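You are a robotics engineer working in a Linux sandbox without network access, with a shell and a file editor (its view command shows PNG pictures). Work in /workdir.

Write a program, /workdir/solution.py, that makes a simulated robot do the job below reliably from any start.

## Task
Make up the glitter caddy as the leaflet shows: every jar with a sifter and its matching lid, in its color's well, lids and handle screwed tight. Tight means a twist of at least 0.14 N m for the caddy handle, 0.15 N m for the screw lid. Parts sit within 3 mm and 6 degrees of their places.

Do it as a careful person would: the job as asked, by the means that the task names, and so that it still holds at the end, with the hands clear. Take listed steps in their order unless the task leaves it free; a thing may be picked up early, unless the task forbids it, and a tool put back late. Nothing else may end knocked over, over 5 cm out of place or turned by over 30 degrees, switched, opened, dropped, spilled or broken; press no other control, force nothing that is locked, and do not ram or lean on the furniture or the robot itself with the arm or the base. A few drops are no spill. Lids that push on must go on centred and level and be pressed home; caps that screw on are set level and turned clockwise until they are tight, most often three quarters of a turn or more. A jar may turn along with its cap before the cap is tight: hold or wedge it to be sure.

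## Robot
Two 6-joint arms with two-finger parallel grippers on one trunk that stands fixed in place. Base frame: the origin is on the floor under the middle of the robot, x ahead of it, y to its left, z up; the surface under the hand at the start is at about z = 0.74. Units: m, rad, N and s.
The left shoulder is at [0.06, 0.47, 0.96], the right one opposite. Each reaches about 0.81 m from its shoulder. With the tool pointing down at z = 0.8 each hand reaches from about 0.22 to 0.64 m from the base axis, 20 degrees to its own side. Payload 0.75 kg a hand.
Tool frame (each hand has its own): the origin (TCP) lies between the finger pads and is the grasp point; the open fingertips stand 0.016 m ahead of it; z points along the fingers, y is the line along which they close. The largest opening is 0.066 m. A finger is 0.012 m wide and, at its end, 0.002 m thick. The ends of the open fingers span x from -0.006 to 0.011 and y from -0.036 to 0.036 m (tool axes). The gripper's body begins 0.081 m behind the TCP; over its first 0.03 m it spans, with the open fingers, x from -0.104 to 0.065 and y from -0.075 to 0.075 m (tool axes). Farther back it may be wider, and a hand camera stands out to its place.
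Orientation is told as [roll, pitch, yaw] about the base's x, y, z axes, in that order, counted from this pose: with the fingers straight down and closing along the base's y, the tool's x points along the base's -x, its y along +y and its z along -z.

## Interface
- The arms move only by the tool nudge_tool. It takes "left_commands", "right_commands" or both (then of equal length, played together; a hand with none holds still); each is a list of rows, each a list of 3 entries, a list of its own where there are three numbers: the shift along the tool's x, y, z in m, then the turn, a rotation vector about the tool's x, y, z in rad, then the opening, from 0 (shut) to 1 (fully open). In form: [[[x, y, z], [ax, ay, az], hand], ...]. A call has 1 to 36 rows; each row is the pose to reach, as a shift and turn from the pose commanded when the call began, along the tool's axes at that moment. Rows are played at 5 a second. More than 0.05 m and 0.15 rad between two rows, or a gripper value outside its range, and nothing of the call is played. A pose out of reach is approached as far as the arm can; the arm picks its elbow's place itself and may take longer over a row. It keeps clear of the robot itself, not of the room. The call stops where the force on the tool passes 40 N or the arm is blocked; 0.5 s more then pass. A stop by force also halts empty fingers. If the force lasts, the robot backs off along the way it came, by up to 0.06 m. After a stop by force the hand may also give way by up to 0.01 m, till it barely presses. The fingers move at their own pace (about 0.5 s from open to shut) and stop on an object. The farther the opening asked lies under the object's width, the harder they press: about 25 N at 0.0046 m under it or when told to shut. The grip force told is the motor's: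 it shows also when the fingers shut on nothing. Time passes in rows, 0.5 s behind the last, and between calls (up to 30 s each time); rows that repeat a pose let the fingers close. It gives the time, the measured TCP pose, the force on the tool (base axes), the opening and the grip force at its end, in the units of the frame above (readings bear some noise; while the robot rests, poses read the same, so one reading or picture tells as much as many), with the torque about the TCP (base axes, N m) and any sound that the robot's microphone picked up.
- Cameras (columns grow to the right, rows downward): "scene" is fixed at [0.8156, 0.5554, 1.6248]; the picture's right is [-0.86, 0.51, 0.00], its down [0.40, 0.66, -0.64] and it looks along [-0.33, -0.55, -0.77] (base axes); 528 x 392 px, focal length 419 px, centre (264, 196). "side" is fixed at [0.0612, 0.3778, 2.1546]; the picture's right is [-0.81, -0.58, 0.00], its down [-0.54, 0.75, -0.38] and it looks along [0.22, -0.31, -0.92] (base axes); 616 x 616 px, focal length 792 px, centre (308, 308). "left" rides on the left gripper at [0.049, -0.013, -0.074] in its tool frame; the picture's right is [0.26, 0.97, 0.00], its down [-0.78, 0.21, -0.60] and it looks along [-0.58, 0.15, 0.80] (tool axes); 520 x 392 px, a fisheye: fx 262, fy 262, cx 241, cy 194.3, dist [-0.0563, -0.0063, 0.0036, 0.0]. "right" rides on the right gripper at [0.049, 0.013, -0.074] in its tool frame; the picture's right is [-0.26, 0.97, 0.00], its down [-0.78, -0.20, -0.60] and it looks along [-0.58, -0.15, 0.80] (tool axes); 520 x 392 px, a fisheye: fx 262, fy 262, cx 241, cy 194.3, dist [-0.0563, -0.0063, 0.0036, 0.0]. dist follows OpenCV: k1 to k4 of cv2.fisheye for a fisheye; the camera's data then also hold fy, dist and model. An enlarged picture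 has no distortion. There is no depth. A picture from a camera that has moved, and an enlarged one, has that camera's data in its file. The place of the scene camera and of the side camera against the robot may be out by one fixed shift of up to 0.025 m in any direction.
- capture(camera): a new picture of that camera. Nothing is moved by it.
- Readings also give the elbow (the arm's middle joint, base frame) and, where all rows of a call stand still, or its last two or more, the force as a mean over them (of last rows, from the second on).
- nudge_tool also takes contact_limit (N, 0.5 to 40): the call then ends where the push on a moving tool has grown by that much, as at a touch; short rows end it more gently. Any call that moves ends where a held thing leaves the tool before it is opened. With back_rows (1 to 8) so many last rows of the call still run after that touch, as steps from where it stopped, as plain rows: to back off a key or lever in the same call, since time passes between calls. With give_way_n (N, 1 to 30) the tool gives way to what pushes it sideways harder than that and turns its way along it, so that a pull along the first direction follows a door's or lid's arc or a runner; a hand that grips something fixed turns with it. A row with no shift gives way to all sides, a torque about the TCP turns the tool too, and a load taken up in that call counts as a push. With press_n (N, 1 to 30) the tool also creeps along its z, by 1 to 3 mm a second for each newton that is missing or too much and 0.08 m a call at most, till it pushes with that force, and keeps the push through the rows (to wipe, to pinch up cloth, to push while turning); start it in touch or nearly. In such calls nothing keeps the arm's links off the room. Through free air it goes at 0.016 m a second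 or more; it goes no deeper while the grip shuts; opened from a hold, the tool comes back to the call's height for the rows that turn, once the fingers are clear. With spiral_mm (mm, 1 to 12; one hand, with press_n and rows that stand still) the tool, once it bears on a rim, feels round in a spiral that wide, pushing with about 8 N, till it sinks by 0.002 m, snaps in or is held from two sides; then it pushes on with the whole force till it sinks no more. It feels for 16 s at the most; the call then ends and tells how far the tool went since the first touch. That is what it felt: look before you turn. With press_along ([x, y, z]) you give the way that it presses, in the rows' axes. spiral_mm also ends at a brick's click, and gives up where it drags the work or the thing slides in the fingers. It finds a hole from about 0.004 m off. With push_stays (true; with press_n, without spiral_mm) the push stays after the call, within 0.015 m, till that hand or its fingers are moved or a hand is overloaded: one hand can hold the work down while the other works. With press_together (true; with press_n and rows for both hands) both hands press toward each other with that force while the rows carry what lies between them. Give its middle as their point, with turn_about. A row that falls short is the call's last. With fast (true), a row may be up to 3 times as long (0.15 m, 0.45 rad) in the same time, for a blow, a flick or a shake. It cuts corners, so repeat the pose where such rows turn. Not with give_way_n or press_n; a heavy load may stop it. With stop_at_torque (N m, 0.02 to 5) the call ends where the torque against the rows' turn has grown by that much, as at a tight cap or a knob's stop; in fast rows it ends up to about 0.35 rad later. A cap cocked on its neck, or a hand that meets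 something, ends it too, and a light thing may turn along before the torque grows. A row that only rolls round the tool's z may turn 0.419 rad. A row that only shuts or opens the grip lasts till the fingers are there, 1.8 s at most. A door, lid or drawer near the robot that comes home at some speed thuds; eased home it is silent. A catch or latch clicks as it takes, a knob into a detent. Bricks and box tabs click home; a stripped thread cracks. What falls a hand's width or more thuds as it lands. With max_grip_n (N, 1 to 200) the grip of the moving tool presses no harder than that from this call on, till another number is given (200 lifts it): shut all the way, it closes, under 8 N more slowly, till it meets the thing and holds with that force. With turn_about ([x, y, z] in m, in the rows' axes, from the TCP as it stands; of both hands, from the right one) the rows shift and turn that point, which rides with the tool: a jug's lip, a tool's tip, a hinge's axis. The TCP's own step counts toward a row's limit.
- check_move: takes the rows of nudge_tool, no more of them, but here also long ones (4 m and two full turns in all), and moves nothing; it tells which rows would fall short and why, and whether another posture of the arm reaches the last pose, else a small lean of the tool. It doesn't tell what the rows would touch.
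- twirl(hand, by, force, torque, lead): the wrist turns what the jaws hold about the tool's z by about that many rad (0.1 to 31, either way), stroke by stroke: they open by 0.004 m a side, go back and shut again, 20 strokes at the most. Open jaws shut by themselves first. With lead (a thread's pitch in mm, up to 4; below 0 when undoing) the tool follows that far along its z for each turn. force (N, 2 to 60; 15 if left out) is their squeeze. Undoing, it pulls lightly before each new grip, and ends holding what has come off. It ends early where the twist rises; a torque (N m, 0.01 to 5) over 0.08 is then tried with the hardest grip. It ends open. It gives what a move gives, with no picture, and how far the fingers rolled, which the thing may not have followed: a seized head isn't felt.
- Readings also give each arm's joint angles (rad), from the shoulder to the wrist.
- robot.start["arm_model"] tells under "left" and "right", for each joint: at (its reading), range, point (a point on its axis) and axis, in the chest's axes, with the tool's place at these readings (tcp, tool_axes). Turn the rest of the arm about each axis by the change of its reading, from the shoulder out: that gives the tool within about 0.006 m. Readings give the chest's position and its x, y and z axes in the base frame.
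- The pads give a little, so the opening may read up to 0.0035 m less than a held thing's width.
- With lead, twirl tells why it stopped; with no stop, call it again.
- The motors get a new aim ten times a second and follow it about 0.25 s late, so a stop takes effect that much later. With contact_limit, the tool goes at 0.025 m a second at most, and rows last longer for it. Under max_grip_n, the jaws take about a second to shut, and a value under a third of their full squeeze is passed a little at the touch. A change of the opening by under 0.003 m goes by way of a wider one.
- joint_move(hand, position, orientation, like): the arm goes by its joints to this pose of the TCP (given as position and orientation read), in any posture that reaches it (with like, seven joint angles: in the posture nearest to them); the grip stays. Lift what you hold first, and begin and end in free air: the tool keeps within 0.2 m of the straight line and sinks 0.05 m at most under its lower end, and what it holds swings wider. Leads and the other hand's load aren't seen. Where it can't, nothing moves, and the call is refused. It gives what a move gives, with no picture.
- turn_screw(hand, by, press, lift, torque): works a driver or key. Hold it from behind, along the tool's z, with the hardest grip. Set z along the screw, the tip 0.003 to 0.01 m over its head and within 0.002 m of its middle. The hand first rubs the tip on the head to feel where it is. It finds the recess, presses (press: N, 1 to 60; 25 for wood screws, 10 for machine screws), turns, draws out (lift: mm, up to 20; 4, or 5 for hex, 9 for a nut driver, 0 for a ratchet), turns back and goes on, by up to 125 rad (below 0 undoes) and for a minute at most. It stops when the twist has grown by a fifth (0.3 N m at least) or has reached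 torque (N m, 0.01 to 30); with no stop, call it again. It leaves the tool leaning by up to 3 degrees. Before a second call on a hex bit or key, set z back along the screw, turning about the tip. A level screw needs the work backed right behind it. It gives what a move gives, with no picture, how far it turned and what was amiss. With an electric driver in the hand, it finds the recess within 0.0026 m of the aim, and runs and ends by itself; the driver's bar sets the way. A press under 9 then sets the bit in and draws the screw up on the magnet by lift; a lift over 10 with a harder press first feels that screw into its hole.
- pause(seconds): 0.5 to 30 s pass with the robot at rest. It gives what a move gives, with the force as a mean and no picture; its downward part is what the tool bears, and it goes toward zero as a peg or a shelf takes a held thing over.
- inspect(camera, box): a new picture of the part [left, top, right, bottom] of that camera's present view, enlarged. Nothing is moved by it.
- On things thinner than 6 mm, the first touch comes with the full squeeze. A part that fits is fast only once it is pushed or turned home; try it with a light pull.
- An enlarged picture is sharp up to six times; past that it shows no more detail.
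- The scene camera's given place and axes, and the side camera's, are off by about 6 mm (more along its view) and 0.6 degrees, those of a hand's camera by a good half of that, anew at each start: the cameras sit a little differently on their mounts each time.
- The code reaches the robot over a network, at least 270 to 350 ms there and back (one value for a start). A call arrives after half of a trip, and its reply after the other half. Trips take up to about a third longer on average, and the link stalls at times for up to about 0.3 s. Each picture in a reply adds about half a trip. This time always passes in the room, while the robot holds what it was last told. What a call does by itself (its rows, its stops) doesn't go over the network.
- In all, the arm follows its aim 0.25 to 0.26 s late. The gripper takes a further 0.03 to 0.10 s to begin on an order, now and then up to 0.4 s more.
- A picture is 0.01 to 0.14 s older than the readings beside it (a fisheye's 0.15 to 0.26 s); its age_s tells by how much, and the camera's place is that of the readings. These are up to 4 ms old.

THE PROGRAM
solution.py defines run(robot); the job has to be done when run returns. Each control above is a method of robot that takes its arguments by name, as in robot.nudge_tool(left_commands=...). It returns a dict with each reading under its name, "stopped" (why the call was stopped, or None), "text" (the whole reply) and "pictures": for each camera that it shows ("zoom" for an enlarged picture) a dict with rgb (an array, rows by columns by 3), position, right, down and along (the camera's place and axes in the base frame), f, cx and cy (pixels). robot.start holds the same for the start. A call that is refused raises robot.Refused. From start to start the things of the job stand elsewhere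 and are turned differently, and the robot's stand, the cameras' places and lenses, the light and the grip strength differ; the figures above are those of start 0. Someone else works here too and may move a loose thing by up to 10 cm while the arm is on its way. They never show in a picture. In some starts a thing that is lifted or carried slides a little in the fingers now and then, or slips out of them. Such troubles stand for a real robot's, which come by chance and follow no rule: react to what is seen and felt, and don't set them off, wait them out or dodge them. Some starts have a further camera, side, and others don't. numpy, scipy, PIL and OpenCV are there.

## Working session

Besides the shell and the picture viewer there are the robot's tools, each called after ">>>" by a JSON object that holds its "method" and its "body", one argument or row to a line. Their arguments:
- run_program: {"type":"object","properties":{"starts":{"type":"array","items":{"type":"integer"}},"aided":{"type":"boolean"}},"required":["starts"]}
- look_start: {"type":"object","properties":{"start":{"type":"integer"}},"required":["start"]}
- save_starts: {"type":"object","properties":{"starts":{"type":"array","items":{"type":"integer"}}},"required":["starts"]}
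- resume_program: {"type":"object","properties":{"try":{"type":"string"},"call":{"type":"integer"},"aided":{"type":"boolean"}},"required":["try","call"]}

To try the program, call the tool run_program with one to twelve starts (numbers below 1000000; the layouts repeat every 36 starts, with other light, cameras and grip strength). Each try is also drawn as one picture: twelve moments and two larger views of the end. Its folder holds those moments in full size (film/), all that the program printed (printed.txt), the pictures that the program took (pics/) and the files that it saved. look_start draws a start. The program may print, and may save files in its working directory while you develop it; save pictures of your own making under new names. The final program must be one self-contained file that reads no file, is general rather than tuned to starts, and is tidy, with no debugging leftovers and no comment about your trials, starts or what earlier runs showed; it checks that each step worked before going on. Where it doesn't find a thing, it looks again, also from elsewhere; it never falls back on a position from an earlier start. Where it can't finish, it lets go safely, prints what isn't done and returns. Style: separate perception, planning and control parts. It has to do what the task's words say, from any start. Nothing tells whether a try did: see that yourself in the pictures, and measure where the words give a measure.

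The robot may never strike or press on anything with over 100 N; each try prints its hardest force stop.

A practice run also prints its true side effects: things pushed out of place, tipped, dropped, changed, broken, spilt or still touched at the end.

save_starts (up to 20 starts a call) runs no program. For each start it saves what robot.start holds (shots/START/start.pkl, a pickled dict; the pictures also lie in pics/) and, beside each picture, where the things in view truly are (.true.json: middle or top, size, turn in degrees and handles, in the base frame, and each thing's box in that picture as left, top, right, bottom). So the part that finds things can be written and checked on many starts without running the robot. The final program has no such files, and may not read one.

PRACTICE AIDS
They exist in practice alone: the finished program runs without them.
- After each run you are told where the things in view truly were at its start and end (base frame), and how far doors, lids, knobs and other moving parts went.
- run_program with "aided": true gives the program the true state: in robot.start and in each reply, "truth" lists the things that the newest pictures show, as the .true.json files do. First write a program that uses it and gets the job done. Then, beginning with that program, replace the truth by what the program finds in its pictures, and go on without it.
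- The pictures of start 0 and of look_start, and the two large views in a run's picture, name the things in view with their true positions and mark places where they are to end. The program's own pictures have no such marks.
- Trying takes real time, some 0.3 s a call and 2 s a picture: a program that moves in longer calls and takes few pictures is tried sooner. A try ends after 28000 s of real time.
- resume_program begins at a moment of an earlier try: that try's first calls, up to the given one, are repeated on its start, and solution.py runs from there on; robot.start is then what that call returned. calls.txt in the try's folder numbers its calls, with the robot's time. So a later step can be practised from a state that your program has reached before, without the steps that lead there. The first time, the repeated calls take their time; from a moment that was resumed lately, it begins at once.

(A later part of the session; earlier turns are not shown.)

```bash
cd /workdir && cat src/90_job.py src/60_plan.py
```

```text
# ======================================================================
# Control: the job
# ======================================================================

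class Job:
    TRIES = 16  # steps and recoveries for each part, and for the caddy

    def __init__(self, robot):
        self.world = World()
        self.hands = Hands(robot, self.world)
        self.planner = Planner(self.world, {side: arm.chain for side, arm in self.hands.arms.items()})
        self.scout = Scout(self.hands, self.world)
        self.handler = Handler(self.hands, self.world, self.planner, self.scout)
        self.tries = Counter()

    def assemble(self):
        while self.world.mat is None:
            self._attempt("first look", self.scout.get_bearings)
        self._attempt("first look", self.scout.find, self.world.parts)
        self._keep_caddy_in_reach()
        sequence = self.planner.sequence()
        while part := next((part for part in sequence if not part.done), None):
            self._keep_caddy_in_reach()
            self._attempt(part, self.handler.tighten if part.placed else self.handler.transfer, part)

    def wind_up(self):
        """Puts down whatever is still held and takes the hands away."""
        for step in (self.handler.clear, self.hands.park):
            for _ in range(3):
                with suppress(Setback):
                    step(self.hands.working)
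                    break

    def _keep_caddy_in_reach(self):
        while not self.planner.caddy_in_reach():
            self._attempt("caddy", self._fetch_caddy)

    def _fetch_caddy(self):
        track = self.planner.caddy_track()
        for part in self.planner.in_the_way(track):
            self.handler.transfer(part, track)
        if not self.planner.in_the_way(track):
            self.handler.drag_caddy(track[-1])

    def _attempt(self, subject, step, *arguments):
        self.tries[subject] += 1
        if self.tries[subject] > self.TRIES:
            raise Setback(f"too many tries with the {subject}")
        try:
            step(*arguments)
        except Setback:
            self._attempt(subject, self._recover, self.hands.working)

    def _recover(self, arm):
        place = np.array([*arm.pose.p[:2], MAT_TOP])
        self.handler.clear(arm)
        if self.world.mat:
            if norm(level(place - self.world.caddy.p)) < 2 * CADDY_RADIUS:
                self.scout.find_caddy_again(arm)
            self.scout.look_round(arm, place)


def run(robot):
    job = Job(robot)
    try:
        job.assemble()
    except Setback as setback:
        print(f"Stopped: {setback}. Not done:", ", ".join(str(part) for part in job.world.parts if not part.done))
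    finally:
        job.wind_up()
# ======================================================================
# Planning: grasps, places and paths
# ======================================================================

SCREWING_SIDE, HELPING_SIDE = SIDES = "right", "left"
STATION_REACH = 0.505  # from the screwing arm's shoulder to the caddy's stud
LIFT = 0.06
STAND_OFF = Pose(p=[0.0, 0.0, -0.065])  # from a grasp to where the hand has a last look
SLANTS = np.radians([0, *np.ravel(np.outer([10, 20, 30, 38, 46, 55, 65, 80, 95, 115, 134], [1, -1]))])
SEATING_SLANT = {JAR: np.radians([-21, 39]), SIFTER: np.radians([-21, 21]), LID: (-0.01, 0.01), HANDLE: (-0.01, 0.01)}
ROOM_TO_GRASP, ROOM_TO_LEAVE = 0.009, 0.005
MAKESHIFTS = ((ROOM_TO_GRASP, 0.0, 0.0), (0.004, 0.0, 0.8), (0.004, 0.004, 1.2), (0.004, 0.008, 1.8))  # room, rise, cost


def holding(shape, slant):
    """A part's pose in the tool's frame when the fingers lean against its axis by the slant."""
    R = rotation([0, slant, 0]) @ np.diag([1.0, -1.0, -1.0])
    return Pose(R, PAD - R[:, 2] * shape.grip)


def open_gap(shape, room):
    return min(FULL_GAP, 2 * (shape.radius + room))


def brought_to(tool, hold, goal):
    """The tool's pose, least changed, in which what it holds has the goal's place and axis."""
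    return Pose(rotation_onto((tool @ hold).z, goal.z) @ (tool @ hold).R, goal.p) @ hold.inverse()


class Obstacles:
    """Height maps of all that stands on the table, grown by a margin."""

    def __init__(self, world, *without, across=0.003, above=0.0015):
        self.sure, self.unsure = (cv2.dilate(layer, Grid.disc(across)) + above for layer in (world.heights(*without), world.clutter))

    @classmethod
    def for_travel(cls, world, load):
        """With wide margins, and wherever someone may have pushed a loose part since it was seen."""
        obstacles = cls(world, load, across=0.018, above=0.015)
        for part in world.loose:
            if part is not load:
                near = Grid.distances(part.pose.p) < 0.125
                obstacles.sure[near] = np.maximum(obstacles.sure[near], part.cloud[:, 2].max() + 0.01)
        return obstacles

    def cost(self, points):
        """About 1 for a solid collision; less for a graze, or where clutter only may be."""
        index, z = Grid.index(points), points[..., 2]
        sure = np.clip((self.sure[index] - z) / 0.004, 0, 1)
        unsure = np.clip((self.unsure[index] - z) / 0.008, 0, 1) * np.interp(z, [0.77, 0.84], [0.8, 0.2])
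        return float(sure.max() + unsure.max() + sure.mean() + unsure.mean())


@dataclass
class Stance:
    cost: float
    tool: Pose


def best_stance(chain, pose, hold, gap, obstacles, roll=0.0, failed=()):
    """The best way round a part's axis for the hand to hold it at this pose, if there is one."""
    stances, points = [], gripper_points(gap)
    for turn in np.arange(24) * math.pi / 12:
        tool = pose @ Pose(rotation(UP * turn)) @ hold.inverse()
        if tool.z[2] < 0.1 and all(map(chain.reaches, (tool, tool.raised(LIFT), tool @ STAND_OFF))):
            joints = chain.inverse(tool)
            if abs(joints[5]) < 2.7:
                cloud = tool @ points
                strain = 8 * max(0.0, chain.stretch(tool) - 0.93) + 0.1 * abs(joints[3]) + 0.04 * abs(joints[5] - roll)
                strain += 0.7 * sum(norm(tool.step_to(other) * [10, 10, 10, 1, 1, 1]) < 0.3 for other in failed)
                stances.append(Stance(10 * obstacles.cost(np.r_[cloud, cloud - 0.03 * tool.z]) + strain + (1 + tool.z[2]), tool))
    return min(stances, key=lambda stance: stance.cost, default=None)


@dataclass
class Grasp(Stance):
    side: str
    slant: float
    hold: Pose
    gap: float


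@dataclass
class Transfer:
    """One arm takes a part at the grasp and brings it to the goal."""
    cost: float
    grasp: Grasp
    goal: Pose
    seats: bool


class Planner:
    TOLERABLE = 5.0

    def __init__(self, world, chains):
        self.world, self.chains = world, chains
        self.failed = []  # the grasps that were tried since the last one that held

    def release(self, part, side, hold, goal, obstacles, roll=0.0):
        """How to hold a part at a goal. On the mat it may be let go from a little higher."""
        goal = goal if self.world.over_caddy(goal.p) else goal.raised(0.005)
        return best_stance(self.chains[side], goal, hold, open_gap(part.shape, ROOM_TO_LEAVE), obstacles, roll)

    def grasps(self, part, obstacles):
        """The best grasp for each arm and slant; with a narrower opening or higher up where there is little room."""
        for (side, chain), slant in itertools.product(self.chains.items(), SLANTS):
            found = []
            for room, rise, cost in MAKESHIFTS:
                gap = open_gap(part.shape, room)
                stance = best_stance(chain, part.pose.raised(rise), holding(part.shape, slant), gap, obstacles, failed=self.failed)
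                if stance:
                    found.append(Grasp(stance.cost + cost, stance.tool, side, slant, stance.tool.inverse() @ part.pose, gap))
                if not stance or stance.cost < 1.3:
                    break
            yield from sorted(found, key=lambda grasp: grasp.cost)[:1]

    def transfer(self, part, keep_out=None):
        """The next move of a part: to its seat if one grasp does it, else to a better spot on the mat.

        With keep_out (points), it only moves away from those."""
        world, others = self.world, Obstacles(self.world, part)
        grasps = list(self.grasps(part, others))

        def options(goal, chosen, extra, obstacles=others):
            for grasp in chosen:
                if release := self.release(part, grasp.side, grasp.hold, goal, obstacles):
                    yield Transfer(grasp.cost + release.cost + 0.5 * abs(grasp.slant) + extra, grasp, goal, seats=not extra)

        def stages():
            if keep_out is None:
                low, high = SEATING_SLANT[part.shape]
                yield options(world.seat(part), [grasp for grasp in grasps if low < grasp.slant < high], 0.0,
                              Obstacles(world, part, *world.under(part)))
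            spots = self._free_spots(part, keep_out)
            for cost, spot in spots:
                yield options(world.rest(part, UP, spot), grasps, 1.5 + cost)
            for cost, spot in spots if part.pose.z[2] < 0.8 else ():
                for side, chain in self.chains.items():
                    outward = unit(level(spot - chain.shoulder))
                    for axis in circle(4) @ rotation(-UP * bearing(outward)):
                        yield options(world.rest(part, axis, spot), [grasp for grasp in grasps if grasp.side == side],
                                      3.0 + cost + abs(axis @ outward) + 2 * (part.pose.z[2] > -0.3))

        found = []
        for count, stage in enumerate(stages()):
            found += stage
            if count % 5 == 0 and any(option.cost < self.TOLERABLE - 2 * option.seats for option in found):
                break
        return min(found, key=lambda option: option.cost, default=None)

    def put_down(self, part, side, hold):
        """A free spot, upright or else lying, for a part that is in the hand."""
        obstacles = Obstacles(self.world, part)
        for axis in (UP, *circle(4), -UP, part.pose.z):
            for _, spot in self._free_spots(part):
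                goal = self.world.rest(part, axis, spot)
                release = self.release(part, side, hold, goal, obstacles)
                if release and release.cost < self.TOLERABLE:
                    return goal
        return None

    def _free_spots(self, part, keep_out=None):
        """Roomy spots on the mat with their costs, those first that the screwing arm reaches best."""
        taken = (self.world.heights(part) > MAT_TOP + 0.002) | (self.world.clutter > 0)
        room = ndimage.distance_transform_edt(~taken) * Grid.CELL
        for point in [self.world.caddy.p] if keep_out is None else keep_out:
            room = np.minimum(room, Grid.distances(point) - CADDY_RADIUS - 0.01)
        reach = Grid.distances(self.chains[SCREWING_SIDE].shoulder)
        costs = 20 * np.maximum(0.06 - room, 0) + 6 * np.maximum(reach - 0.53, 0) + Grid.distances(part.pose.p)
        costs[(room < 0.036) | (self.world.mat.margin < 0.028)] = np.inf
        spots = []
        while len(spots) < 30 and np.isfinite(costs.min()):
            cell = np.unravel_index(costs.argmin(), costs.shape)
            spots.append((costs[cell], Grid.POINTS[cell]))
            costs[Grid.distances(Grid.POINTS[cell]) < 0.05] = np.inf
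        return spots

    def caddy_track(self):
        """Points from the caddy to where one hand reaches every well from straight above."""
        world, helper = self.world, self.chains[HELPING_SIDE]
        allowed = (Grid.distances(self.chains[SCREWING_SIDE].shoulder) < STATION_REACH) & (world.mat.margin > 0.08)
        clear = ndimage.distance_transform_edt(world.clutter == 0) * Grid.CELL

        def cost(track):
            return (norm(level(track[-1] - helper.shoulder)) + 0.02 * len(self.in_the_way(track))
                    + max(0.0, CADDY_RADIUS - Grid.at(world.mat.margin, track[-1]))
                    + 3 * max(0.0, CADDY_RADIUS + 0.01 - Grid.at(clear, track[-1])))

        stations = Grid.POINTS[::2, ::2][allowed[::2, ::2]] + UP * world.caddy.p[2]
        return min((np.linspace(world.caddy.p, station, 8) for station in stations), key=cost)

    def caddy_in_reach(self):
        return norm(level(self.world.caddy.p - self.chains[SCREWING_SIDE].shoulder)) < STATION_REACH + 0.012

    def in_the_way(self, track):
        def gap(part):
            return np.linalg.norm(level(track[:, None] - [*part.ends, part.pose.p]), axis=2).min() - CADDY_RADIUS - part.shape.radius
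        return [part for part in self.world.loose if gap(part) < (0.022 if part.shape is HANDLE else 0.012)]

    def sequence(self):
        """All parts in the leaflet's order, each kind beginning with the well that is hardest to reach.

        The sifters are alike, so those near the helping arm are given the wells near it."""
        world, helper, screwer = self.world, self.chains[HELPING_SIDE].shoulder, self.chains[SCREWING_SIDE].shoulder
        jars = sorted(world.jars, key=lambda jar: -norm(world.seat(jar).p - helper))
        sifters = sorted(world.sifters, key=lambda sifter: -norm(sifter.pose.p - helper) if sifter.pose else 0)
        for sifter, jar in zip(sifters, jars):
            sifter.well = jar.well
        lids = sorted(world.lids, key=lambda lid: -norm(world.caddy @ well_centre(lid.well) - screwer))
        return [*jars, *sifters, *lids, world.handle]


def route(chain, joints, goal, points, obstacles):
    """Joint angles from here to a pose, over what is in the way and no higher than that takes."""
    start, options = chain.forward(joints), []
    lowest = min(start.p[2], goal.p[2])
    for rise in np.arange(0, 0.3, 0.015):
        first, last = (chain.nearest(pose.raised(max(0.0, lowest + rise - pose.p[2]))) for pose in (start, goal))
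        cruise = joint_steps(chain.inverse(first), chain.inverse(last), np.array([0.02, 0.03, 0.04, 0.08, 0.06, 0.15]))
        poses = [chain.forward(step) for step in cruise]
        cost = obstacles.cost(np.array([pose @ points for pose in poses])) + any(map(chain.is_cramped, poses))
        options.append((cost + 0.5 * rise, first, cruise, last))
        if cost == 0:
            break
    _, first, cruise, last = min(options, key=lambda option: option[0])
    return chain.line(start, first) + cruise + chain.line(last, goal)


def is_high(tool):
    """Whether the gripper is above even the tallest part."""
    return (tool @ gripper_points(FULL_GAP))[:, 2].min() > MAT_TOP + HANDLE.length + 0.03


def viewpoint(chain, mount, point, distance, slant=0.2, swing=0.0):
    """A tool pose from which the hand's camera looks down at a point, as nearly as asked as the arm allows."""
    aim = unit(mount.z + 1.2 * UP)
    changes = lattice(([0.05, 0, 0], -8, 20), ([0, 0.3, 0], -4, 4), ([0, 0, 0.03], -2, 4))
    for tilt, turn, farther in changes[np.argsort(np.linalg.norm(changes * [1, 0.7, 6], axis=1))]:
        R = tool_axes(bearing(point - chain.shoulder) + swing + turn, slant + tilt - angle_between(aim, UP))
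        tool = Pose(R, point - R @ (mount.p + (distance + farther) * aim))
        if chain.reaches(tool) and is_high(tool):
            return tool
    return resting_pose(chain)


def resting_pose(chain):
    return Pose(tool_axes(0.0), chain.shoulder + [0.3, 0.0, 0.06])


def peeping_pose(tool, mount, point, height, closeness):
    """The tool, raised by the height and shifted till its camera sees the point past what it holds."""
    camera = tool.raised(height) @ mount
    sight = tool.z + closeness * camera.z
    return tool.raised(height).shifted(point - camera.p - sight * (point - camera.p)[2] / sight[2])


def calibration_postures(eye, point, count):
    """Postures, high over everything, whose views of a point tell most about an arm's errors."""
    chain, mount, options = eye.chain, eye.mount, []
    for pitch, lean, roll, distance in itertools.product((0, 0.35, 0.7, 1.0), (-0.35, 0, 0.35),
                                                         (-1.6, -0.8, 0, 0.8, 1.6), (0.22, 0.26, 0.3, 0.36)):
        R = tool_axes(bearing(point - chain.shoulder), pitch) @ rotation([lean, 0, 0]) @ rotation([0, 0, roll])
        tool = Pose(R, point - R @ (mount.p + distance * unit(mount.z + 0.6 * UP)))
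        steep = unit((tool @ mount).p - point)[2] > 0.6
        if steep and is_high(tool) and chain.reaches(tool) and tool.p[0] < point[0] + 0.02:
            joints = chain.inverse(tool)
            gains = np.c_[eye.sensitivity(joints, point) * HandEye.SPREAD, np.diag([0.05, 0.05, 0.05, 0, 0, 0.1])]
            gains /= SIGHTING_NOISE[:, None]
            options.append((joints, gains.T @ gains))
    known, postures = np.eye(18), []
    while options and len(postures) < count:
        joints, gain = options.pop(int(np.argmax([np.linalg.slogdet(known + option[1])[1] for option in options])))
        known = known + gain
        postures.append(joints)
    return sorted(postures, key=lambda joints: joints[5])
```

```bash
cd /workdir && cat tools/spy.py && cat tools/ed.py && cat exp/r_head.py && cat exp/e11.py
```

```text
# ---------------- development wrapper (not part of the solution) ----------------
import builtins, pickle, time, traceback
np.set_printoptions(precision=1, suppress=True, linewidth=200)
_log = open('log.txt', 'w'); _events = []; _moves = []
def log(*a): builtins.print(*a, file=_log, flush=True)
def _ps(P): return 'None' if P is None else '%s ax%s' % (np.round(P.p * 1000, 1), np.round(np.degrees(np.arcsin(np.clip(P.z[:2], -1, 1))), 1) if abs(P.z[2]) > .8 else np.round(P.z * 10, 1))
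class Spy:
    def __init__(s, robot): s.rb = robot; s.start = robot.start; s.Refused = robot.Refused; s.truth = robot.start.get('truth'); s.n = 0; s.t = 0
    def __getattr__(s, name):
        def f(**k):
            s.n += 1
            try: r = getattr(s.rb, name)(**k)
            except s.Refused as e: log(' #%d REFUSED' % s.n, name, e); raise
            if r.get('truth'): s.truth = r['truth']
            h = k.get('hand') or ('left' if 'left_commands' in k else 'right' if 'right_commands' in k else None)
            o = {a[:5]: round(b, 2) for a, b in k.items() if a not in ('left_commands', 'right_commands', 'position', 'orientation', 'like', 'hand', 'camera', 'box')}
            if h and h + '_position' in r:
                s.t = r['time_s']
                ex = [l[:150] for l in r['text'].split('\n') if not l.startswith(('left_', 'right_', 'chest', 'time_s', 'left joints', 'right joints', 'stopped', 'stops so far'))]
                a = _job.hands.arms[h]; m = a.chain.inverse(Pose(Rotation.from_euler('xyz', r[h + '_orientation']).as_matrix() @ TOOL_DOWN, r[h + '_position']))
                _moves.append((s.n, h, name, len(k.get(h + '_commands', [])), a.motors, a.command, m, bool(o), a.load and a.load.shape.name, [f.name for f in traceback.extract_stack() if f.name != 'g'][-7:-3]))
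                log('  #%d' % s.n, name[:5], h[0], len(k.get(h + '_commands', [])), o or '', 't%.0f' % r['time_s'], np.round(a.chain.forward(m + a.eye.offsets).p * 1000, 1), 'q6 %.2f' % m[5], 'F', np.round(r[h + '_wrist_force']).astype(int), 'Tz %.2f' % r[h + '_ft_torque'][2], 'gap %.1f/%.0f' % (r[h + '_finger_gap'] * 1000, r[h + '_finger_force']), (r['stopped'] or '')[:130], ex or '')
            return r
        return f
def _true(shape, p):
    if not _spy.truth or p is None: return ''
    c = [t for t in _spy.truth if shape in t['name']]
    if not c: return ''
    t = min(c, key=lambda t: norm(_G[0] @ np.array(t['centre']) - p))
    if shape == 'lid' and norm(_G[0] @ np.array(t['centre']) - p) > .04: return ''
    return 'TRUE d%s tilt %s yaw %s' % (np.round((_G[0] @ np.array(t['centre']) - p) * 1000, 1), t['tilt'], t['yaw'])
def _true_caddy():
    b = [t for t in _spy.truth if 'base' in t['name']][0]; R0 = rotation([0, 0, np.radians(b['yaw'] + 90)]); return Pose(R0, np.array(b['centre']) + [0, 0, .005] - .0059 * R0[:, 0])
_G = [Pose()]
def _wrap(owner, name, before=None, after=None):
    f = owner[name] if isinstance(owner, dict) else getattr(owner, name)
    def g(*a, **k):
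        if before: before(*a, **k)
        r = f(*a, **k)
        if after: after(r, *a, **k)
        return r
    if isinstance(owner, dict): owner[name] = g
    else: setattr(owner, name, g)
def _raw(P): return None if P is None else (P.R, P.p)
def _zoomed(v, arm, *a):
    W = _job.world
    _events.append(dict(n=_spy.n, who=[f.name for f in traceback.extract_stack() if f.name not in ('g', '_zoomed')][-3:], cam=_raw(v.pose), cast=v.cast, tool=_raw(arm.pose), side=arm.side, motors=v.motors, load=W.parts.index(arm.load) if arm.load else None, hold=_raw(arm.hold), caddy=_raw(W.caddy), parts=[(_raw(p.pose), p.placed, p.well) for p in W.parts], truth=_spy.truth, G=_raw(_G[0]), gap=arm.gap))
    log('  #%d zoom' % _spy.n, _events[-1]['who'][-2:])
def _calibrated(r, eyes, S):
    log('CAL', _ps(r[0]), 'misses', np.array(r[1]) * 1000, *[e.errors * np.r_[[57.3] * 6, [1000] * 3, [57.3] * 3] for e in eyes])
def _stock(r, s, views):
    W = _job.world
    if _spy.truth:
        A, B = [], []
        for p in W.loose:
            c = [np.array(t['centre']) for t in _spy.truth if p.shape.name in t['name'] and norm(t['centre'] - p.pose.p) < .02]
            if c and p.shape is not HANDLE: A.append(c[0]); B.append(p.pose.p)
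        if len(A) > 5:
            A, B = np.array(A), np.array(B); a, b = A - A.mean(0), B - B.mean(0)
            R = rotation(UP * math.atan2(np.sum(np.cross(a, b)[:, 2]), np.sum(a[:, :2] * b[:, :2]))); _G[0] = Pose(R, level(B.mean(0) - R @ A.mean(0)))
    for p in W.parts:
        if not p.placed: log('STOCK', p.paint, p.shape.name, _ps(p.pose), _true(p.shape.name, p.pose and p.pose.p))
    pickle.dump(dict(clutter=np.float16(W.clutter), margin=np.float16(W.mat.margin), openness=np.float16(W.mat.openness)), open('map%d.pkl' % _spy.n, 'wb'))
_last = [None]
def _near(r, *a): _last[0] = r
def _sup(): return 'sup %.2f vis %.2f' % (_last[0].support, _last[0].visible)
_wrap(Arm, 'zoom', after=_zoomed)
_wrap(globals(), 'calibrate', after=_calibrated)
_wrap(globals(), 'fit_near', after=_near)
_wrap(Scout, '_take_stock', after=_stock)
_wrap(Scout, 'look_round', after=lambda r, s, a, p, *k: [log('ROUND', q.paint, q.shape.name, _ps(q.pose), _true(q.shape.name, q.pose and q.pose.p)) for q in s.world.parts if not q.placed and (not q.pose or q.last_spot is not None and norm(q.pose.p - p) < .25)])
_wrap(Scout, 'spot', after=lambda r, s, a, p: log(' spot', _sup(), _ps(p.pose), _true(p.shape.name, p.pose and p.pose.p)))
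_wrap(Scout, 'check_hold', after=lambda r, s, a, *v: log(' hold', _sup(), 'grip pt', np.round(a.hold @ (UP * a.load.shape.grip) * 1000, 1), 'ax', np.degrees([math.atan2(-a.hold.z[0], -a.hold.z[2]), a.hold.z[1]]), _ps(a.load.pose), _true(a.load.shape.name, a.load.pose.p)))
_wrap(World, 'move_caddy', before=lambda w, P: log(' caddy', _sup() if _last[0] else '', 'step', w.caddy.step_to(P)[[0, 1, 2, 5]] * [1e3, 1e3, 1e3, 57.3], 'TRUE d%s' % (P.step_to(_G[0] @ _true_caddy())[[0, 1, 2, 5]] * [1e3, 1e3, 1e3, 57.3]) if _spy.truth else ''))
_wrap(Scout, 'centre', after=lambda r, s, v, p, *w: log(' centre', p.shape.name, _sup(), 'off seat', (p.pose.p - s.world.seat(p).p) * 1000, _true(p.shape.name, p.pose.p)))
_wrap(Scout, 'measure', after=lambda r, s, v, p: log(' measure', p.shape.name, _sup(), _ps(s.world.seat(p).inverse() @ p.pose), _true(p.shape.name, p.pose.p)))
_wrap(Arm, 'line_up', after=lambda r, a, P, way, tol, point=PAD: log(' lined', (a.pose @ point - P @ point) * 1000))
_wrap(Planner, 'transfer', after=lambda T, s, p, *k: T and log('PICK t%.0f' % _spy.t, p.paint, p, _ps(p.pose), T.grasp.side, 'cost %.1f/%.1f slant %.0f gap %.0f' % (T.grasp.cost, T.cost, np.degrees(T.grasp.slant), T.grasp.gap * 1000), 'seat' if T.seats else _ps(T.goal)))
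_wrap(globals(), 'fit_loose', after=lambda r, p, v, *a: log('  # loose', p.paint, p.shape.name, '%.2f vis %.1f' % (r.support, r.visible), _ps(r.pose)))
_wrap(Handler, 'insert', after=lambda r, h, a: log(' inserted', (a.load.pose.p - h.world.seat(a.load).p) * 1000, _true(a.load.shape.name, a.load.pose.p)))
_wrap(Handler, 'drag_caddy', before=lambda h, s: log('DRAG', s * 1000))
_setbacks = []
def _sb(s, *a): Exception.__init__(s, *a); _setbacks.append(a[0]); log('SETBACK #%d' % _spy.n, *a, _sup() if _last[0] else '')
Setback.__init__ = _sb
def _made(r, j, robot):
    global _job; _job = j
_wrap(Job, '__init__', after=_made)
_run = run
def run(robot):
    global _spy; _spy = Spy(robot); t = time.process_time()
    try: _run(_spy)
    except Exception: log(traceback.format_exc()); builtins.print(traceback.format_exc()[-500:])
    pickle.dump(_events, open('events.pkl', 'wb')); pickle.dump(_moves, open('moves.pkl', 'wb'))
    builtins.print('done %d/16, calls %d, pictures %d, cpu %.0f s, setbacks %d' % (sum(p.done for p in _job.world.parts), _spy.n, len(_events), time.process_time() - t, len(_setbacks)))
def sub(f,a,b):
    f='/workdir/'+f;s=open(f).read(); assert s.count(a)>=1,(f,a); open(f,'w').write(s.replace(a,b,1))
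def between(f,a,b,new):
    f='/workdir/'+f;s=open(f).read();i=s.index(a);j=s.index(b,i+1) if b else len(s);open(f,'w').write(s[:i]+new+s[j:])

import pickle
np.set_printoptions(precision=1, suppress=True, linewidth=200)
_f=open('log.txt','w')
def log(*a): print(*a,file=_f,flush=True)
class Fake:
    def __init__(s,rb,n):
        s.rb=rb;s.Refused=rb.Refused;s.start=pickle.load(open(f'/workdir/shots/{n}/start.pkl','rb'));s.last=rb.start
    def __getattr__(s,name):
        def f(**k):
            r=getattr(s.rb,name)(**k)
            if 'right_position' in r: s.last=r
            if r.get('truth'): s.truth=r['truth']
            return r
        return f
def setup(robot,n,err):
    rb=Fake(robot,n);arm=Arm(rb,'right');arm.eye.errors=np.array(err)/np.r_[[57.3]*6,[1000]*3,[57.3]*3];arm._read(robot.start);return rb,arm
def show(tag,rb,arm):
    r=rb.last;log(tag,'t%.1f'%r['time_s'],arm.pose.p*1000,'q6 %.3f'%arm.motors[5],'tilt',np.degrees(arm.pose.z[:2]),'F',np.round(r['right_wrist_force']),'T %.2f %.2f %.3f'%tuple(r['right_ft_torque']),'gap %.1f/%.1f'%(arm.gap*1000,arm.squeeze),(r['stopped'] or '')[:70])
def near(rb,name,p): return min([t for t in rb.truth if name in t['name']],key=lambda t:norm(np.array(t['centre'][:2])-p[:2]))
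def rel(rb,arm,a='lid',b='jar'):
    rb.inspect(camera='right',box=[150,100,350,300]);l,j=near(rb,a,arm.pose.p),near(rb,b,arm.pose.p);c=near(rb,'base',arm.pose.p)
    log('   REL',(l['yaw']-j['yaw'])%360,b,j['yaw'],j['tilt'],j['centre'],l['centre'],'caddy',c['yaw'],c['centre'])
def run(robot):
    rb,arm=setup(robot,0,[-0.3,-0.1,-0.1,3.1,-1.8,-1.4,0.7,-0.5,-3,-0.1,0.1,0.1])
    def st(tag):
        rb.inspect(camera='right',box=[150,100,350,300]);show(tag,rb,arm);log([(t['centre'],t['tilt']) for t in (near(rb,n,np.array([.372,-.155])) for n in ('sifter','jar'))])
    R=tool_axes(bearing([-16.1,14.3])-math.pi/2)
    top=Pose(R,[.3735,-.1555,.8362]);arm.opening=.024/.066
    arm.move(top.raised(.03));arm.line_up(top.raised(.012),-UP,.001);st('above')
    for h in (.006,.002,-.002,-.006):
        arm.move(top.raised(h),.005);st('h %.3f'%h)
    arm.move(top.raised(.03));st('left')
```

```bash
cd /workdir && cat src/36_table.py src/37_caddy.py src/44_calibration.py src/50_chain.py
```

```text
# ======================================================================
# Perception: the table and what lies on it
# ======================================================================

TABLE_TOP = 0.740
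MAT_TOP = 0.748
TABLE_BORDER = 0.22  # how far the table runs on beyond the mat, up to the wall


class Grid:
    """Square cells over all of the table that the hands can reach."""

    CELL = 0.003
    CORNER = np.array([0.15, -0.75])
    SHAPE = (270, 480)
    POINTS = np.dstack([CORNER + CELL * np.indices(SHAPE).transpose(1, 2, 0), np.zeros(SHAPE)])

    @classmethod
    def index(cls, points):
        cells = np.clip(np.rint((points[..., :2] - cls.CORNER) / cls.CELL), 0, np.array(cls.SHAPE) - 1).astype(int)
        return cells[..., 0], cells[..., 1]

    @classmethod
    def at(cls, layer, points):
        return layer[cls.index(points)]

    @classmethod
    def distances(cls, point):
        return np.hypot(cls.POINTS[..., 0] - point[0], cls.POINTS[..., 1] - point[1])

    @classmethod
    def disc(cls, radius):
        return cv2.getStructuringElement(cv2.MORPH_ELLIPSE, (1 + 2 * round(radius / cls.CELL),) * 2)


class Mat:
    """Where the work mat covers the table, and how much bare ground there is around each cell."""

    def __init__(self, views):
        votes, bare = np.zeros((2, *Grid.SHAPE))
        for view in views:
            pixels = view.project(Grid.POINTS + UP * MAT_TOP)
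            clear = view.shows_clearly(pixels)
            votes += (view.sample(view.ground[0], pixels) - 0.5) * clear
            bare += (view.sample(np.maximum(*view.ground), pixels) - 0.4) * clear
        self.openness = cv2.filter2D(np.float32(bare > 0), -1, Grid.disc(0.05) / Grid.disc(0.05).sum())
        covered = cv2.morphologyEx((votes > 0).astype(np.uint8), cv2.MORPH_OPEN, Grid.disc(0.021))
        _, labels, stats, _ = cv2.connectedComponentsWithStats((votes > 0).astype(np.uint8))
        cells = np.argwhere((labels == 1 + stats[1:, cv2.CC_STAT_AREA].argmax()) & (covered > 0))
        corners = cv2.boxPoints(cv2.minAreaRect(np.float32(cells[:, ::-1])))
        inside = cv2.fillConvexPoly(np.zeros(Grid.SHAPE, np.uint8), np.rint(corners).astype(np.int32), 1) > 0
        self.margin = Grid.CELL * (ndimage.distance_transform_edt(inside) - ndimage.distance_transform_edt(~inside))
        self.corner = Grid.POINTS[inside].min(axis=0)  # the near one on the right
        self.ground = np.where(inside, MAT_TOP, TABLE_TOP)


def find_spots(views, paints, caddy):
    """For each paint, the points where the views agree on a patch of it, amid bare ground or on the caddy; best first."""
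    levels, on_caddy = (0.762, 0.785, 0.82, 0.845), Grid.distances(caddy) < CADDY_RADIUS + 0.03
    inner, outer = (patch / np.float32(patch.sum()) for patch in
                    (Grid.disc(0.015), Grid.disc(0.033) - np.pad(Grid.disc(0.027), 2)))
    scores = np.zeros((len(paints), len(levels), *Grid.SHAPE), np.float32)
    for k, z in enumerate(levels):
        count = np.zeros(Grid.SHAPE, np.float32)
        for view in views:
            pixels = np.float32(view.project(Grid.POINTS + UP * z))
            colours, clear = view.sample(view.levels, pixels), np.float32(view.shows_clearly(pixels))
            seen, ring = cv2.filter2D(clear, -1, inner) > 0.8, cv2.filter2D(clear, -1, outer) + 0.01
            bare = np.minimum(1.5 * cv2.filter2D(clear * view.sample(np.maximum(*view.ground), pixels), -1, outer) / ring, 1)
            count += seen
            for score, paint in zip(scores, paints):
                strength = paint_strength(paint, colours)
                excess = cv2.filter2D(strength, -1, inner) - cv2.filter2D(strength * clear, -1, outer) / ring
                score[k] += seen * np.tanh(excess / 0.25) * np.maximum(on_caddy, bare if k < 2 else paint == "brown")
        scores[:, k] /= count + 0.3
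    spots = {}
    for score, paint in zip(scores, paints):
        best = score.max(axis=0)
        peaks = np.argwhere((best == cv2.dilate(best, Grid.disc(0.03))) & (best > 0.1))
        spots[paint] = [Grid.POINTS[i, j] + UP * levels[score[:, i, j].argmax()]
                        for i, j in sorted(peaks, key=lambda cell: -best[tuple(cell)])]
    return spots


def find_clutter(views, mat, known):
    """How high things other than the known ones (point clouds) can stand on each cell.

    A column ends where some picture shows bare ground behind it."""
    masks, covered, free = [], np.zeros(Grid.SHAPE, bool), np.zeros(Grid.SHAPE, bool)
    for view in views:
        pixels = view.project(Grid.POINTS + UP * MAT_TOP)
        wood, unknown = cv2.erode(view.ground[1], np.ones((3, 3), np.uint8)), view.blind.copy()
        on_mat = pixels[(mat.margin > 0.006) & view.shows(pixels, -20)]
        if len(on_mat):
            cv2.fillConvexPoly(wood, cv2.convexHull(np.int32(on_mat)), 0)
        for cloud in known:
            middle = cloud.mean(axis=0)
            if view.shows(view.project(middle), -150):
                cv2.fillConvexPoly(unknown, cv2.convexHull(np.int32(view.project(cloud + 0.008 * unit(cloud - middle)))), 1)
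        masks.append(cv2.morphologyEx(view.ground[0] | wood, cv2.MORPH_OPEN, np.ones((7, 7), np.uint8)) * (1 - unknown))
        seen = view.shows(pixels, 3) & (view.sample(unknown, pixels) == 0)
        covered |= seen
        free |= seen & (view.sample(masks[-1], pixels) > 0)
    covered &= ~free & (Grid.POINTS[..., 0] > mat.corner[0])
    covered = cv2.morphologyEx(np.uint8(covered), cv2.MORPH_OPEN, np.ones((2, 2), np.uint8)) > 0
    covered &= (np.abs(mat.margin) > 0.012)

    steps = np.arange(MAT_TOP, MAT_TOP + 0.25, 0.008)
    feet = Grid.POINTS[covered]
    tops = np.full(len(feet), steps[-1])
    for (view, mask), z in itertools.product(zip(views, masks), steps):
        pixels = view.project(feet + UP * z)
        column, row = np.int32(np.clip(pixels + 0.5, 0, [view.width - 1, view.height - 1])).T
        tops[view.shows(pixels) & (mask[row, column] > 0) & (tops > z)] = z
    heights = np.zeros(Grid.SHAPE)
    heights[covered] = tops
    return heights


def find_caddy(view):
    """Looks for the five rings anywhere on the table."""
    grid = Grid.POINTS + UP * (MAT_TOP + CADDY_HEIGHT)
    pixels, disc = view.project(grid), np.float32(Grid.disc(0.029))
    levels = view.sample(view.levels, pixels)
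    maps = [np.sqrt(np.abs(cv2.filter2D(np.minimum(paint_strength(colour, levels), 0.2) * view.shows(pixels), -1, disc)))
            for colour in COLOURS]
    options = []
    for yaw in np.radians(np.arange(0, 360, 5)):
        turn = rotation(UP * yaw)
        total = sum(np.roll(paint, np.rint(-(turn @ well_centre(colour))[:2] / Grid.CELL).astype(int), (0, 1))
                    for colour, paint in zip(COLOURS, maps)) * (grid[..., 0] < 0.72)
        options.append((total.max(), Pose(turn, grid[np.unravel_index(total.argmax(), total.shape)])))
    rough = max(options, key=lambda option: option[0])[1]
    return fit_edges([view], ring_edges, rough, freedom(0.02, 0.02, 0.15, 0.15), (0.016, 0.012, 0.008, 0.005, 0.003, 0.002))


# ======================================================================
# Perception: where the hands and their cameras truly are
# ======================================================================

SIGHTING_NOISE = np.r_[[0.0004] * 3, [0.003] * 3]


class HandEye:
    """An arm's joint offsets and the seat of its camera on the gripper."""

    SPREAD = np.r_[[0.01] * 3, [0.06] * 3, 0.003, 0.003, 0.006, [0.005] * 3]

    def __init__(self, chain):
        self.chain = chain
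        self.errors = np.zeros(12)
        self.cast = np.zeros(2)
        self.told = []  # the poses of tool and camera that the robot gave for each picture
        self.told_mount = None

    @property
    def offsets(self):
        return self.errors[:6]

    @property
    def mount(self):
        """The camera's pose in the tool's frame."""
        return self.told_mount.stepped(self.errors[6:])

    def view(self, picture, motors, gap):
        view = View(picture)
        view.eye, view.told, view.gap = self, view.pose, gap
        self.told.append((self.chain.forward(motors), view.told))
        return self.corrected(view)

    def corrected(self, view):
        """A view with what is known of the errors now.

        The arm creeps after a reading, so its posture is taken from the place that is told for the camera."""
        terms = np.concatenate([np.c_[tool.R, np.eye(3)] for tool, _ in self.told] + [0.3 * np.eye(6)[3:]])
        reaches = np.concatenate([camera.p - tool.p for tool, camera in self.told] + [np.zeros(3)])
        place, misreading = np.split(np.linalg.lstsq(terms, reaches, rcond=None)[0], 2)
        self.told_mount = Pose(Rotation.from_matrix([tool.R.T @ camera.R for tool, camera in self.told]).mean().as_matrix(), place)
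        view = view.recast(self.cast)
        view.motors = self.chain.inverse(view.told.shifted(-misreading) @ self.told_mount.inverse())
        view.pose = self.camera(view, self.errors)
        view.fingers = self.chain.forward(view.motors + self.offsets) @ finger_skins(view.gap)
        return view

    def balance(self, views):
        """Takes the camera's colour cast from how it shows the mat."""
        samples = []
        for view in views:
            tint = np.dstack(chroma(view.levels)) - MAT_CHROMA
            grey = np.all(np.abs(tint) < [0.09, 0.13], axis=2) & (view.rgb.min(axis=2) > 80) & (view.rgb.max(axis=2) < 190)
            samples.append(tint[grey] + view.cast)
        self.cast = np.median(np.concatenate(samples + [[self.cast]]), axis=0)

    def camera(self, view, errors):
        return self.chain.forward(view.motors + errors[:6]) @ self.told_mount.stepped(errors[6:])

    def sensitivity(self, joints, point):
        """How each error shifts and turns a thing seen at this point."""
        tool, axes, pivots = self.chain.links(joints)
        camera = tool @ self.mount
        axes = np.r_[axes, np.zeros((3, 3)), camera.R.T]
        shifts = np.cross(axes, point - np.r_[pivots, [camera.p] * 6])
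        shifts[6:9] = camera.R.T
        return np.r_[shifts.T, axes.T]


def calibrate(eyes, sightings):
    """Sets the eyes' errors so that all sightings (view, caddy's pose in the camera) agree.

    Returns the caddy's pose and by how far each sighting misses it."""
    first = sightings[0][0].pose @ sightings[0][1]
    flat = Pose(rotation(UP * bearing(first.R[:, 0])), [*first.p[:2], MAT_TOP + CADDY_HEIGHT])

    def errors_of(values):
        return {eye: values[6 + 12 * i:18 + 12 * i] * HandEye.SPREAD for i, eye in enumerate(eyes)}

    def residuals(values):
        caddy, errors = flat.stepped(values[:6] * 0.01), errors_of(values)
        misses = [caddy.step_to(view.eye.camera(view, errors[view.eye]) @ seen) / SIGHTING_NOISE for view, seen in sightings]
        return np.r_[np.ravel(misses), values[2:5] * [3, 10, 10], values[6:]]

    start = np.r_[np.zeros(6), np.ravel([eye.errors / HandEye.SPREAD for eye in eyes])]
    values = least_squares(residuals, start, loss="soft_l1", f_scale=2.0, ftol=1e-5).x
    for eye, errors in errors_of(values).items():
        eye.errors = errors
    caddy = flat.stepped(values[:6] * 0.01 * [1, 1, 1, 0, 0, 1])
    return caddy, [norm((view.eye.camera(view, view.eye.errors) @ seen).p - caddy.p) for view, seen in sightings]


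# ======================================================================
# Planning: the arm's kinematics
# ======================================================================

class Chain:
    """Waist, shoulder, elbow and a roll-pitch-roll wrist, sized from the robot's own model."""

    TOOL_IN_WRIST = np.array([[0.0, 0.0, 1.0], [0.0, 1.0, 0.0], [-1.0, 0.0, 0.0]])

    def __init__(self, model, chest):
        moving = [0, 1, 3, 4, 5, 6]
        at, points = np.array(model["at"])[moving], np.array(model["point"])[moving]
        upper = points[2] - points[1]
        self.shoulder = points[1] + chest
        self.upper = norm(upper)
        self.fore = norm(points[4] - points[2])
        self.hand = norm(model["tcp"] - points[4])
        self.handedness = model["axis"][0][2]
        self.crank = math.atan2(upper[2], upper @ heading(self.handedness * at[0])) + at[1]
        self.ends = np.array(model["range"])[moving] + [0.04, -0.04]
        self.limits = self.ends + [0.08, -0.08]
        self.limits[3] = (-1.9, 1.9)
        self.limits[4, 0] = 0.25
        self.wall = -0.65  # the least y that the hand may go to

    def links(self, joints):
        """The tool's pose, and each joint's axis and a point on it."""
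        R, axes = np.eye(3), []
        for index, angle in zip((2, 1, 1, 0, 1, 0), joints - [0, 0, math.pi / 2, 0, 0, 0]):
            axes.append(R[:, index])
            R = R @ rotation(np.eye(3)[index] * angle)
        rise = self.crank - joints[1]
        elbow = self.shoulder + self.upper * (math.cos(rise) * heading(joints[0]) + math.sin(rise) * UP)
        wrist = elbow + self.fore * axes[3]
        tool = Pose(R @ self.TOOL_IN_WRIST, wrist + self.hand * axes[5])
        return tool, np.array(axes), np.array([self.shoulder, self.shoulder, elbow, wrist, wrist, wrist])

    def forward(self, joints):
        return self.links(joints)[0]

    def stretch(self, pose):
        """The wrist's distance from the shoulder, as a share of the arm's length."""
        return norm(pose.p - self.hand * pose.z - self.shoulder) / (self.upper + self.fore)

    def inverse(self, pose):
        """The joint angles for a pose, whether or not they are allowed."""
        x, y, z = pose.p - self.hand * pose.z - self.shoulder
        span = min(math.hypot(x, y, z), self.upper + self.fore - 1e-6)
        at_shoulder = math.acos(min(1.0, (self.upper**2 + span**2 - self.fore**2) / (2 * self.upper * span)))
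        at_elbow = math.acos(min(1.0, (self.upper**2 + self.fore**2 - span**2) / (2 * self.upper * self.fore)))
        waist, rise = math.atan2(y, x), math.atan2(z, math.hypot(x, y)) + at_shoulder
        droop = math.pi - at_elbow - rise
        M = (rotation(UP * waist) @ rotation([0, droop, 0])).T @ pose.R @ self.TOOL_IN_WRIST.T
        return np.array([waist, self.crank - rise, droop - self.crank + rise + math.pi / 2,
                         math.atan2(M[1, 0], -M[2, 0]), math.acos(min(1.0, M[0, 0])), math.atan2(M[0, 1], M[0, 2])])

    def is_cramped(self, pose):
        """Whether the gripper would come too near the wall, the beam that carries the arms, or its own shoulder."""
        x, y, z = (pose @ gripper_points(FULL_GAP) - self.shoulder).T
        beam = np.hypot(np.maximum(x - 0.115, 0), np.maximum(z + 0.14, 0)) < 0.018
        return bool(np.any(beam | ((np.hypot(x, y) < 0.08) & (z < 0.03)) | (y + self.shoulder[1] < self.wall)))

    def reaches(self, pose):
        if not 0.25 < self.stretch(pose) < 0.975 or self.is_cramped(pose):
            return False
        joints = self.inverse(pose)
        return bool(np.all((joints > self.limits[:, 0]) & (joints < self.limits[:, 1])))

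    def nearest(self, pose):
        """The pose, drawn in toward the shoulder where it is out of reach."""
        wrist = pose.p - self.hand * pose.z - self.shoulder
        limit = math.sqrt(max((0.975 * (self.upper + self.fore)) ** 2 - wrist[2] ** 2, 0.01))
        return pose.shifted(unit(level(wrist)) * min(0.0, limit - norm(wrist[:2])))

    def line(self, start, end):
        """Joint angles along the straight line between two poses."""
        step = start.step_to(end)
        count = 1 + int(max(norm(step[:3]) / 0.012, norm(step[3:]) / 0.1))
        return [self.inverse(start.toward(end, (i + 1) / count)) for i in range(count)]


def joint_steps(start, end, step):
    return list(np.linspace(start, end, 2 + int(np.max(np.abs(end - start) / step)))[1:])
```

```bash
cd /workdir && grep "SETBACK\|PICK\|DRAG" runs/029_start5/log.txt | cut -c1-200; cat tools/ev.py; sed -n 1,40p tools/b8.py
```

```text
PICK t95 green lid for the green well [ 395.9 -107.6  760.5] ax[0. 0.] right cost 0.0/1.7 slant 0 gap 64 [ 396. -285.  759.] ax[0. 0.]
PICK t150 white sifter for the gold well [ 324.1 -204.   753.2] ax[-30.2  -0. ] right cost 0.2/2.0 slant -10 gap 54 [ 360.  -363.   755.7] ax[0. 0.]
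PICK t176 white sifter for the blue well [385.3 -25.8 756.9] ax[0. 0.] right cost 0.0/1.8 slant 0 gap 54 [ 516.  -252.   755.7] ax[0. 0.]
DRAG [ 414.  -114.   769.9]
PICK t229 purple jar for the purple well [507.1 123.6 776.9] ax[0. 0.] left cost 0.0/2.2 slant 0 gap 63 [360.  45. 776.] ax[0. 0.]
PICK t257 purple jar for the purple well [361.3  43.8 776.1] ax[-0.   0.2] right cost 0.0/0.1 slant 10 gap 63 seat
PICK t295 pink jar for the pink well [590.9 275.6 777.5] ax[0. 0.] left cost 0.0/2.3 slant 0 gap 63 [360.  45. 776.] ax[0. 0.]
PICK t326 pink jar for the pink well [359.7  44.8 776.4] ax[-0.1  0. ] right cost 0.0/0.1 slant 10 gap 63 seat
PICK t359 blue jar for the blue well [417.5 190.3 775.9] ax[0. 0.] left cost 0.4/0.9 slant 38 gap 63 seat
PICK t414 gold jar for the gold well [344.3 123.3 776.1] ax[0. 0.] left cost 0.1/0.5 slant 20 gap 63 seat
PICK t453 green jar for the green well [432.2 288.7 776.4] ax[0. 0.] left cost 0.1/0.3 slant 20 gap 63 seat
PICK t492 white sifter for the purple well [ 524.  -330.3  756.3] ax[0. 0.] right cost 0.1/0.1 slant 0 gap 54 seat
PICK t532 white sifter for the pink well [ 361.1 -361.9  755.6] ax[-0.2  0.4] right cost 0.0/0.0 slant 0 gap 54 seat
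SETBACK #346 the sifter for the pink well didn't go in sup 0.69 vis 1.00
PICK t641 white sifter for the pink well [ 563.4 -315.2  756.2] ax[-0.6  0.3] right cost 0.0/0.0 slant 0 gap 54 seat
PICK t669 white sifter for the blue well [ 516.4 -251.6  755.5] ax[-0.3  0.3] right cost 0.0/0.0 slant 0 gap 54 seat
PICK t710 white sifter for the gold well [ 311.7 -300.6  747.1] ax[0. 0.] right cost 0.0/0.0 slant 0 gap 54 seat
PICK t758 white sifter for the green well [326.7 329.6 752.4] ax[-28.2   0. ] left cost 0.1/0.4 slant 20 gap 54 seat
PICK t791 gold lid for the gold well [ 608.7 -233.2  759.7] ax[0. 0.] right cost 0.1/1.8 slant -10 gap 64 [ 543. -252.  759.] ax[0. 0.]
PICK t827 gold lid for the gold well [ 548.6 -251.6  759. ] ax[-0.4 -0.5] right cost 0.0/0.0 slant 0 gap 64 seat
SETBACK #518 the lid for the pink well is out of reach sup 0.91 vis 0.98
SETBACK #527 the lid for the pink well is out of reach sup 0.85 vis 1.00
SETBACK #535 the lid for the pink well is out of reach sup 0.85 vis 1.00
SETBACK #543 the lid for the pink well is out of reach sup 0.85 vis 1.00
SETBACK #549 the lid for the pink well is out of reach sup 0.85 vis 1.00
SETBACK #555 the lid for the pink well is out of reach sup 0.85 vis 1.00
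SETBACK #561 the lid for the pink well is out of reach sup 0.85 vis 1.00
SETBACK #567 the lid for the pink well is out of reach sup 0.85 vis 1.00
SETBACK #575 stopped in row 6 (right hand): the force on the tool passed its limit at 40 N (the readings are from after the stop); the commanded pose is now the measured one sup 0.85 vis 1.00
SETBACK #575 too many tries with the lid for the pink well sup 0.85 vis 1.00
exec(open('/workdir/tools/data.py').read())
def P_(r): return None if r is None else Pose(*r)
def events(run):
    d=glob.glob('/workdir/runs/'+run)[0];E=pickle.load(open(d+'/events.pkl','rb'))
    fs=sorted([f for f in glob.glob(d+'/pics/*_zoom.png')],key=lambda f:int(os.path.basename(f).split('_')[0]))
    byn={int(os.path.basename(f).split('_')[0]):f for f in fs}
    if len(fs)==len(E):
        for e,f in zip(E,fs): e['file']=f
    else: print('pictures',len(fs),'events',len(E))
    return E
def state(e):
    v=view_(load(e['file']),P_(e['cam']),e['cast']);v.fingers=P_(e['tool'])@finger_skins(e['gap']);W=World();W.caddy=P_(e['caddy'])
    for p,(r,pl,w) in zip(W.parts,e['parts']): p.pose,p.placed,p.well=P_(r),pl,w
    return v,W
exec(open('/workdir/tools/ev.py').read())
np.set_printoptions(precision=1,suppress=True,linewidth=200)
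ims=[];S=[]
for run in sorted(glob.glob('/workdir/runs/02[79]_*')):
    if '81' in run or '112' in run: continue
    for e in events(os.path.basename(run)):
        if e['load'] is None or not 5<=e['load']<10: continue
        v,W=state(e);s=W.parts[e['load']];G=P_(e['G']);tool=P_(e['tool'])
        t=min([G@np.array(t['centre']) for t in e['truth'] if s.shape.name in t['name']],key=lambda c:norm(c-s.pose.p))
        if 'pick' in e['who']: H=P_(e['hold'])
        f=fit_held(s,v,tool,H);f0=fit_edges([v],s.edges,tool@H,freedom(.0015,.0015,.03),(.0035,.002))
        d=(f.pose.p-t)@tool.R*1000;S.append((f0.support,f0.visible))
        if norm(d)>5: print(run[-10:],e['n'],e['who'],d,'%.2f %.2f %.0f| %.2f %.2f %.0f'%(f.support,f.visible,f.length*1000,f0.support,f0.visible,f0.length*1000));ims+=[crop(v,JAR,s.paint,x.pose,380,'%d'%e['n']) for x in(f,f0)]
        elif f.support>HELD: H=tool.inverse()@f.pose
mont(ims[:16],'view/a.png',4);print(np.sort(S,0)[:12].T*100)
```

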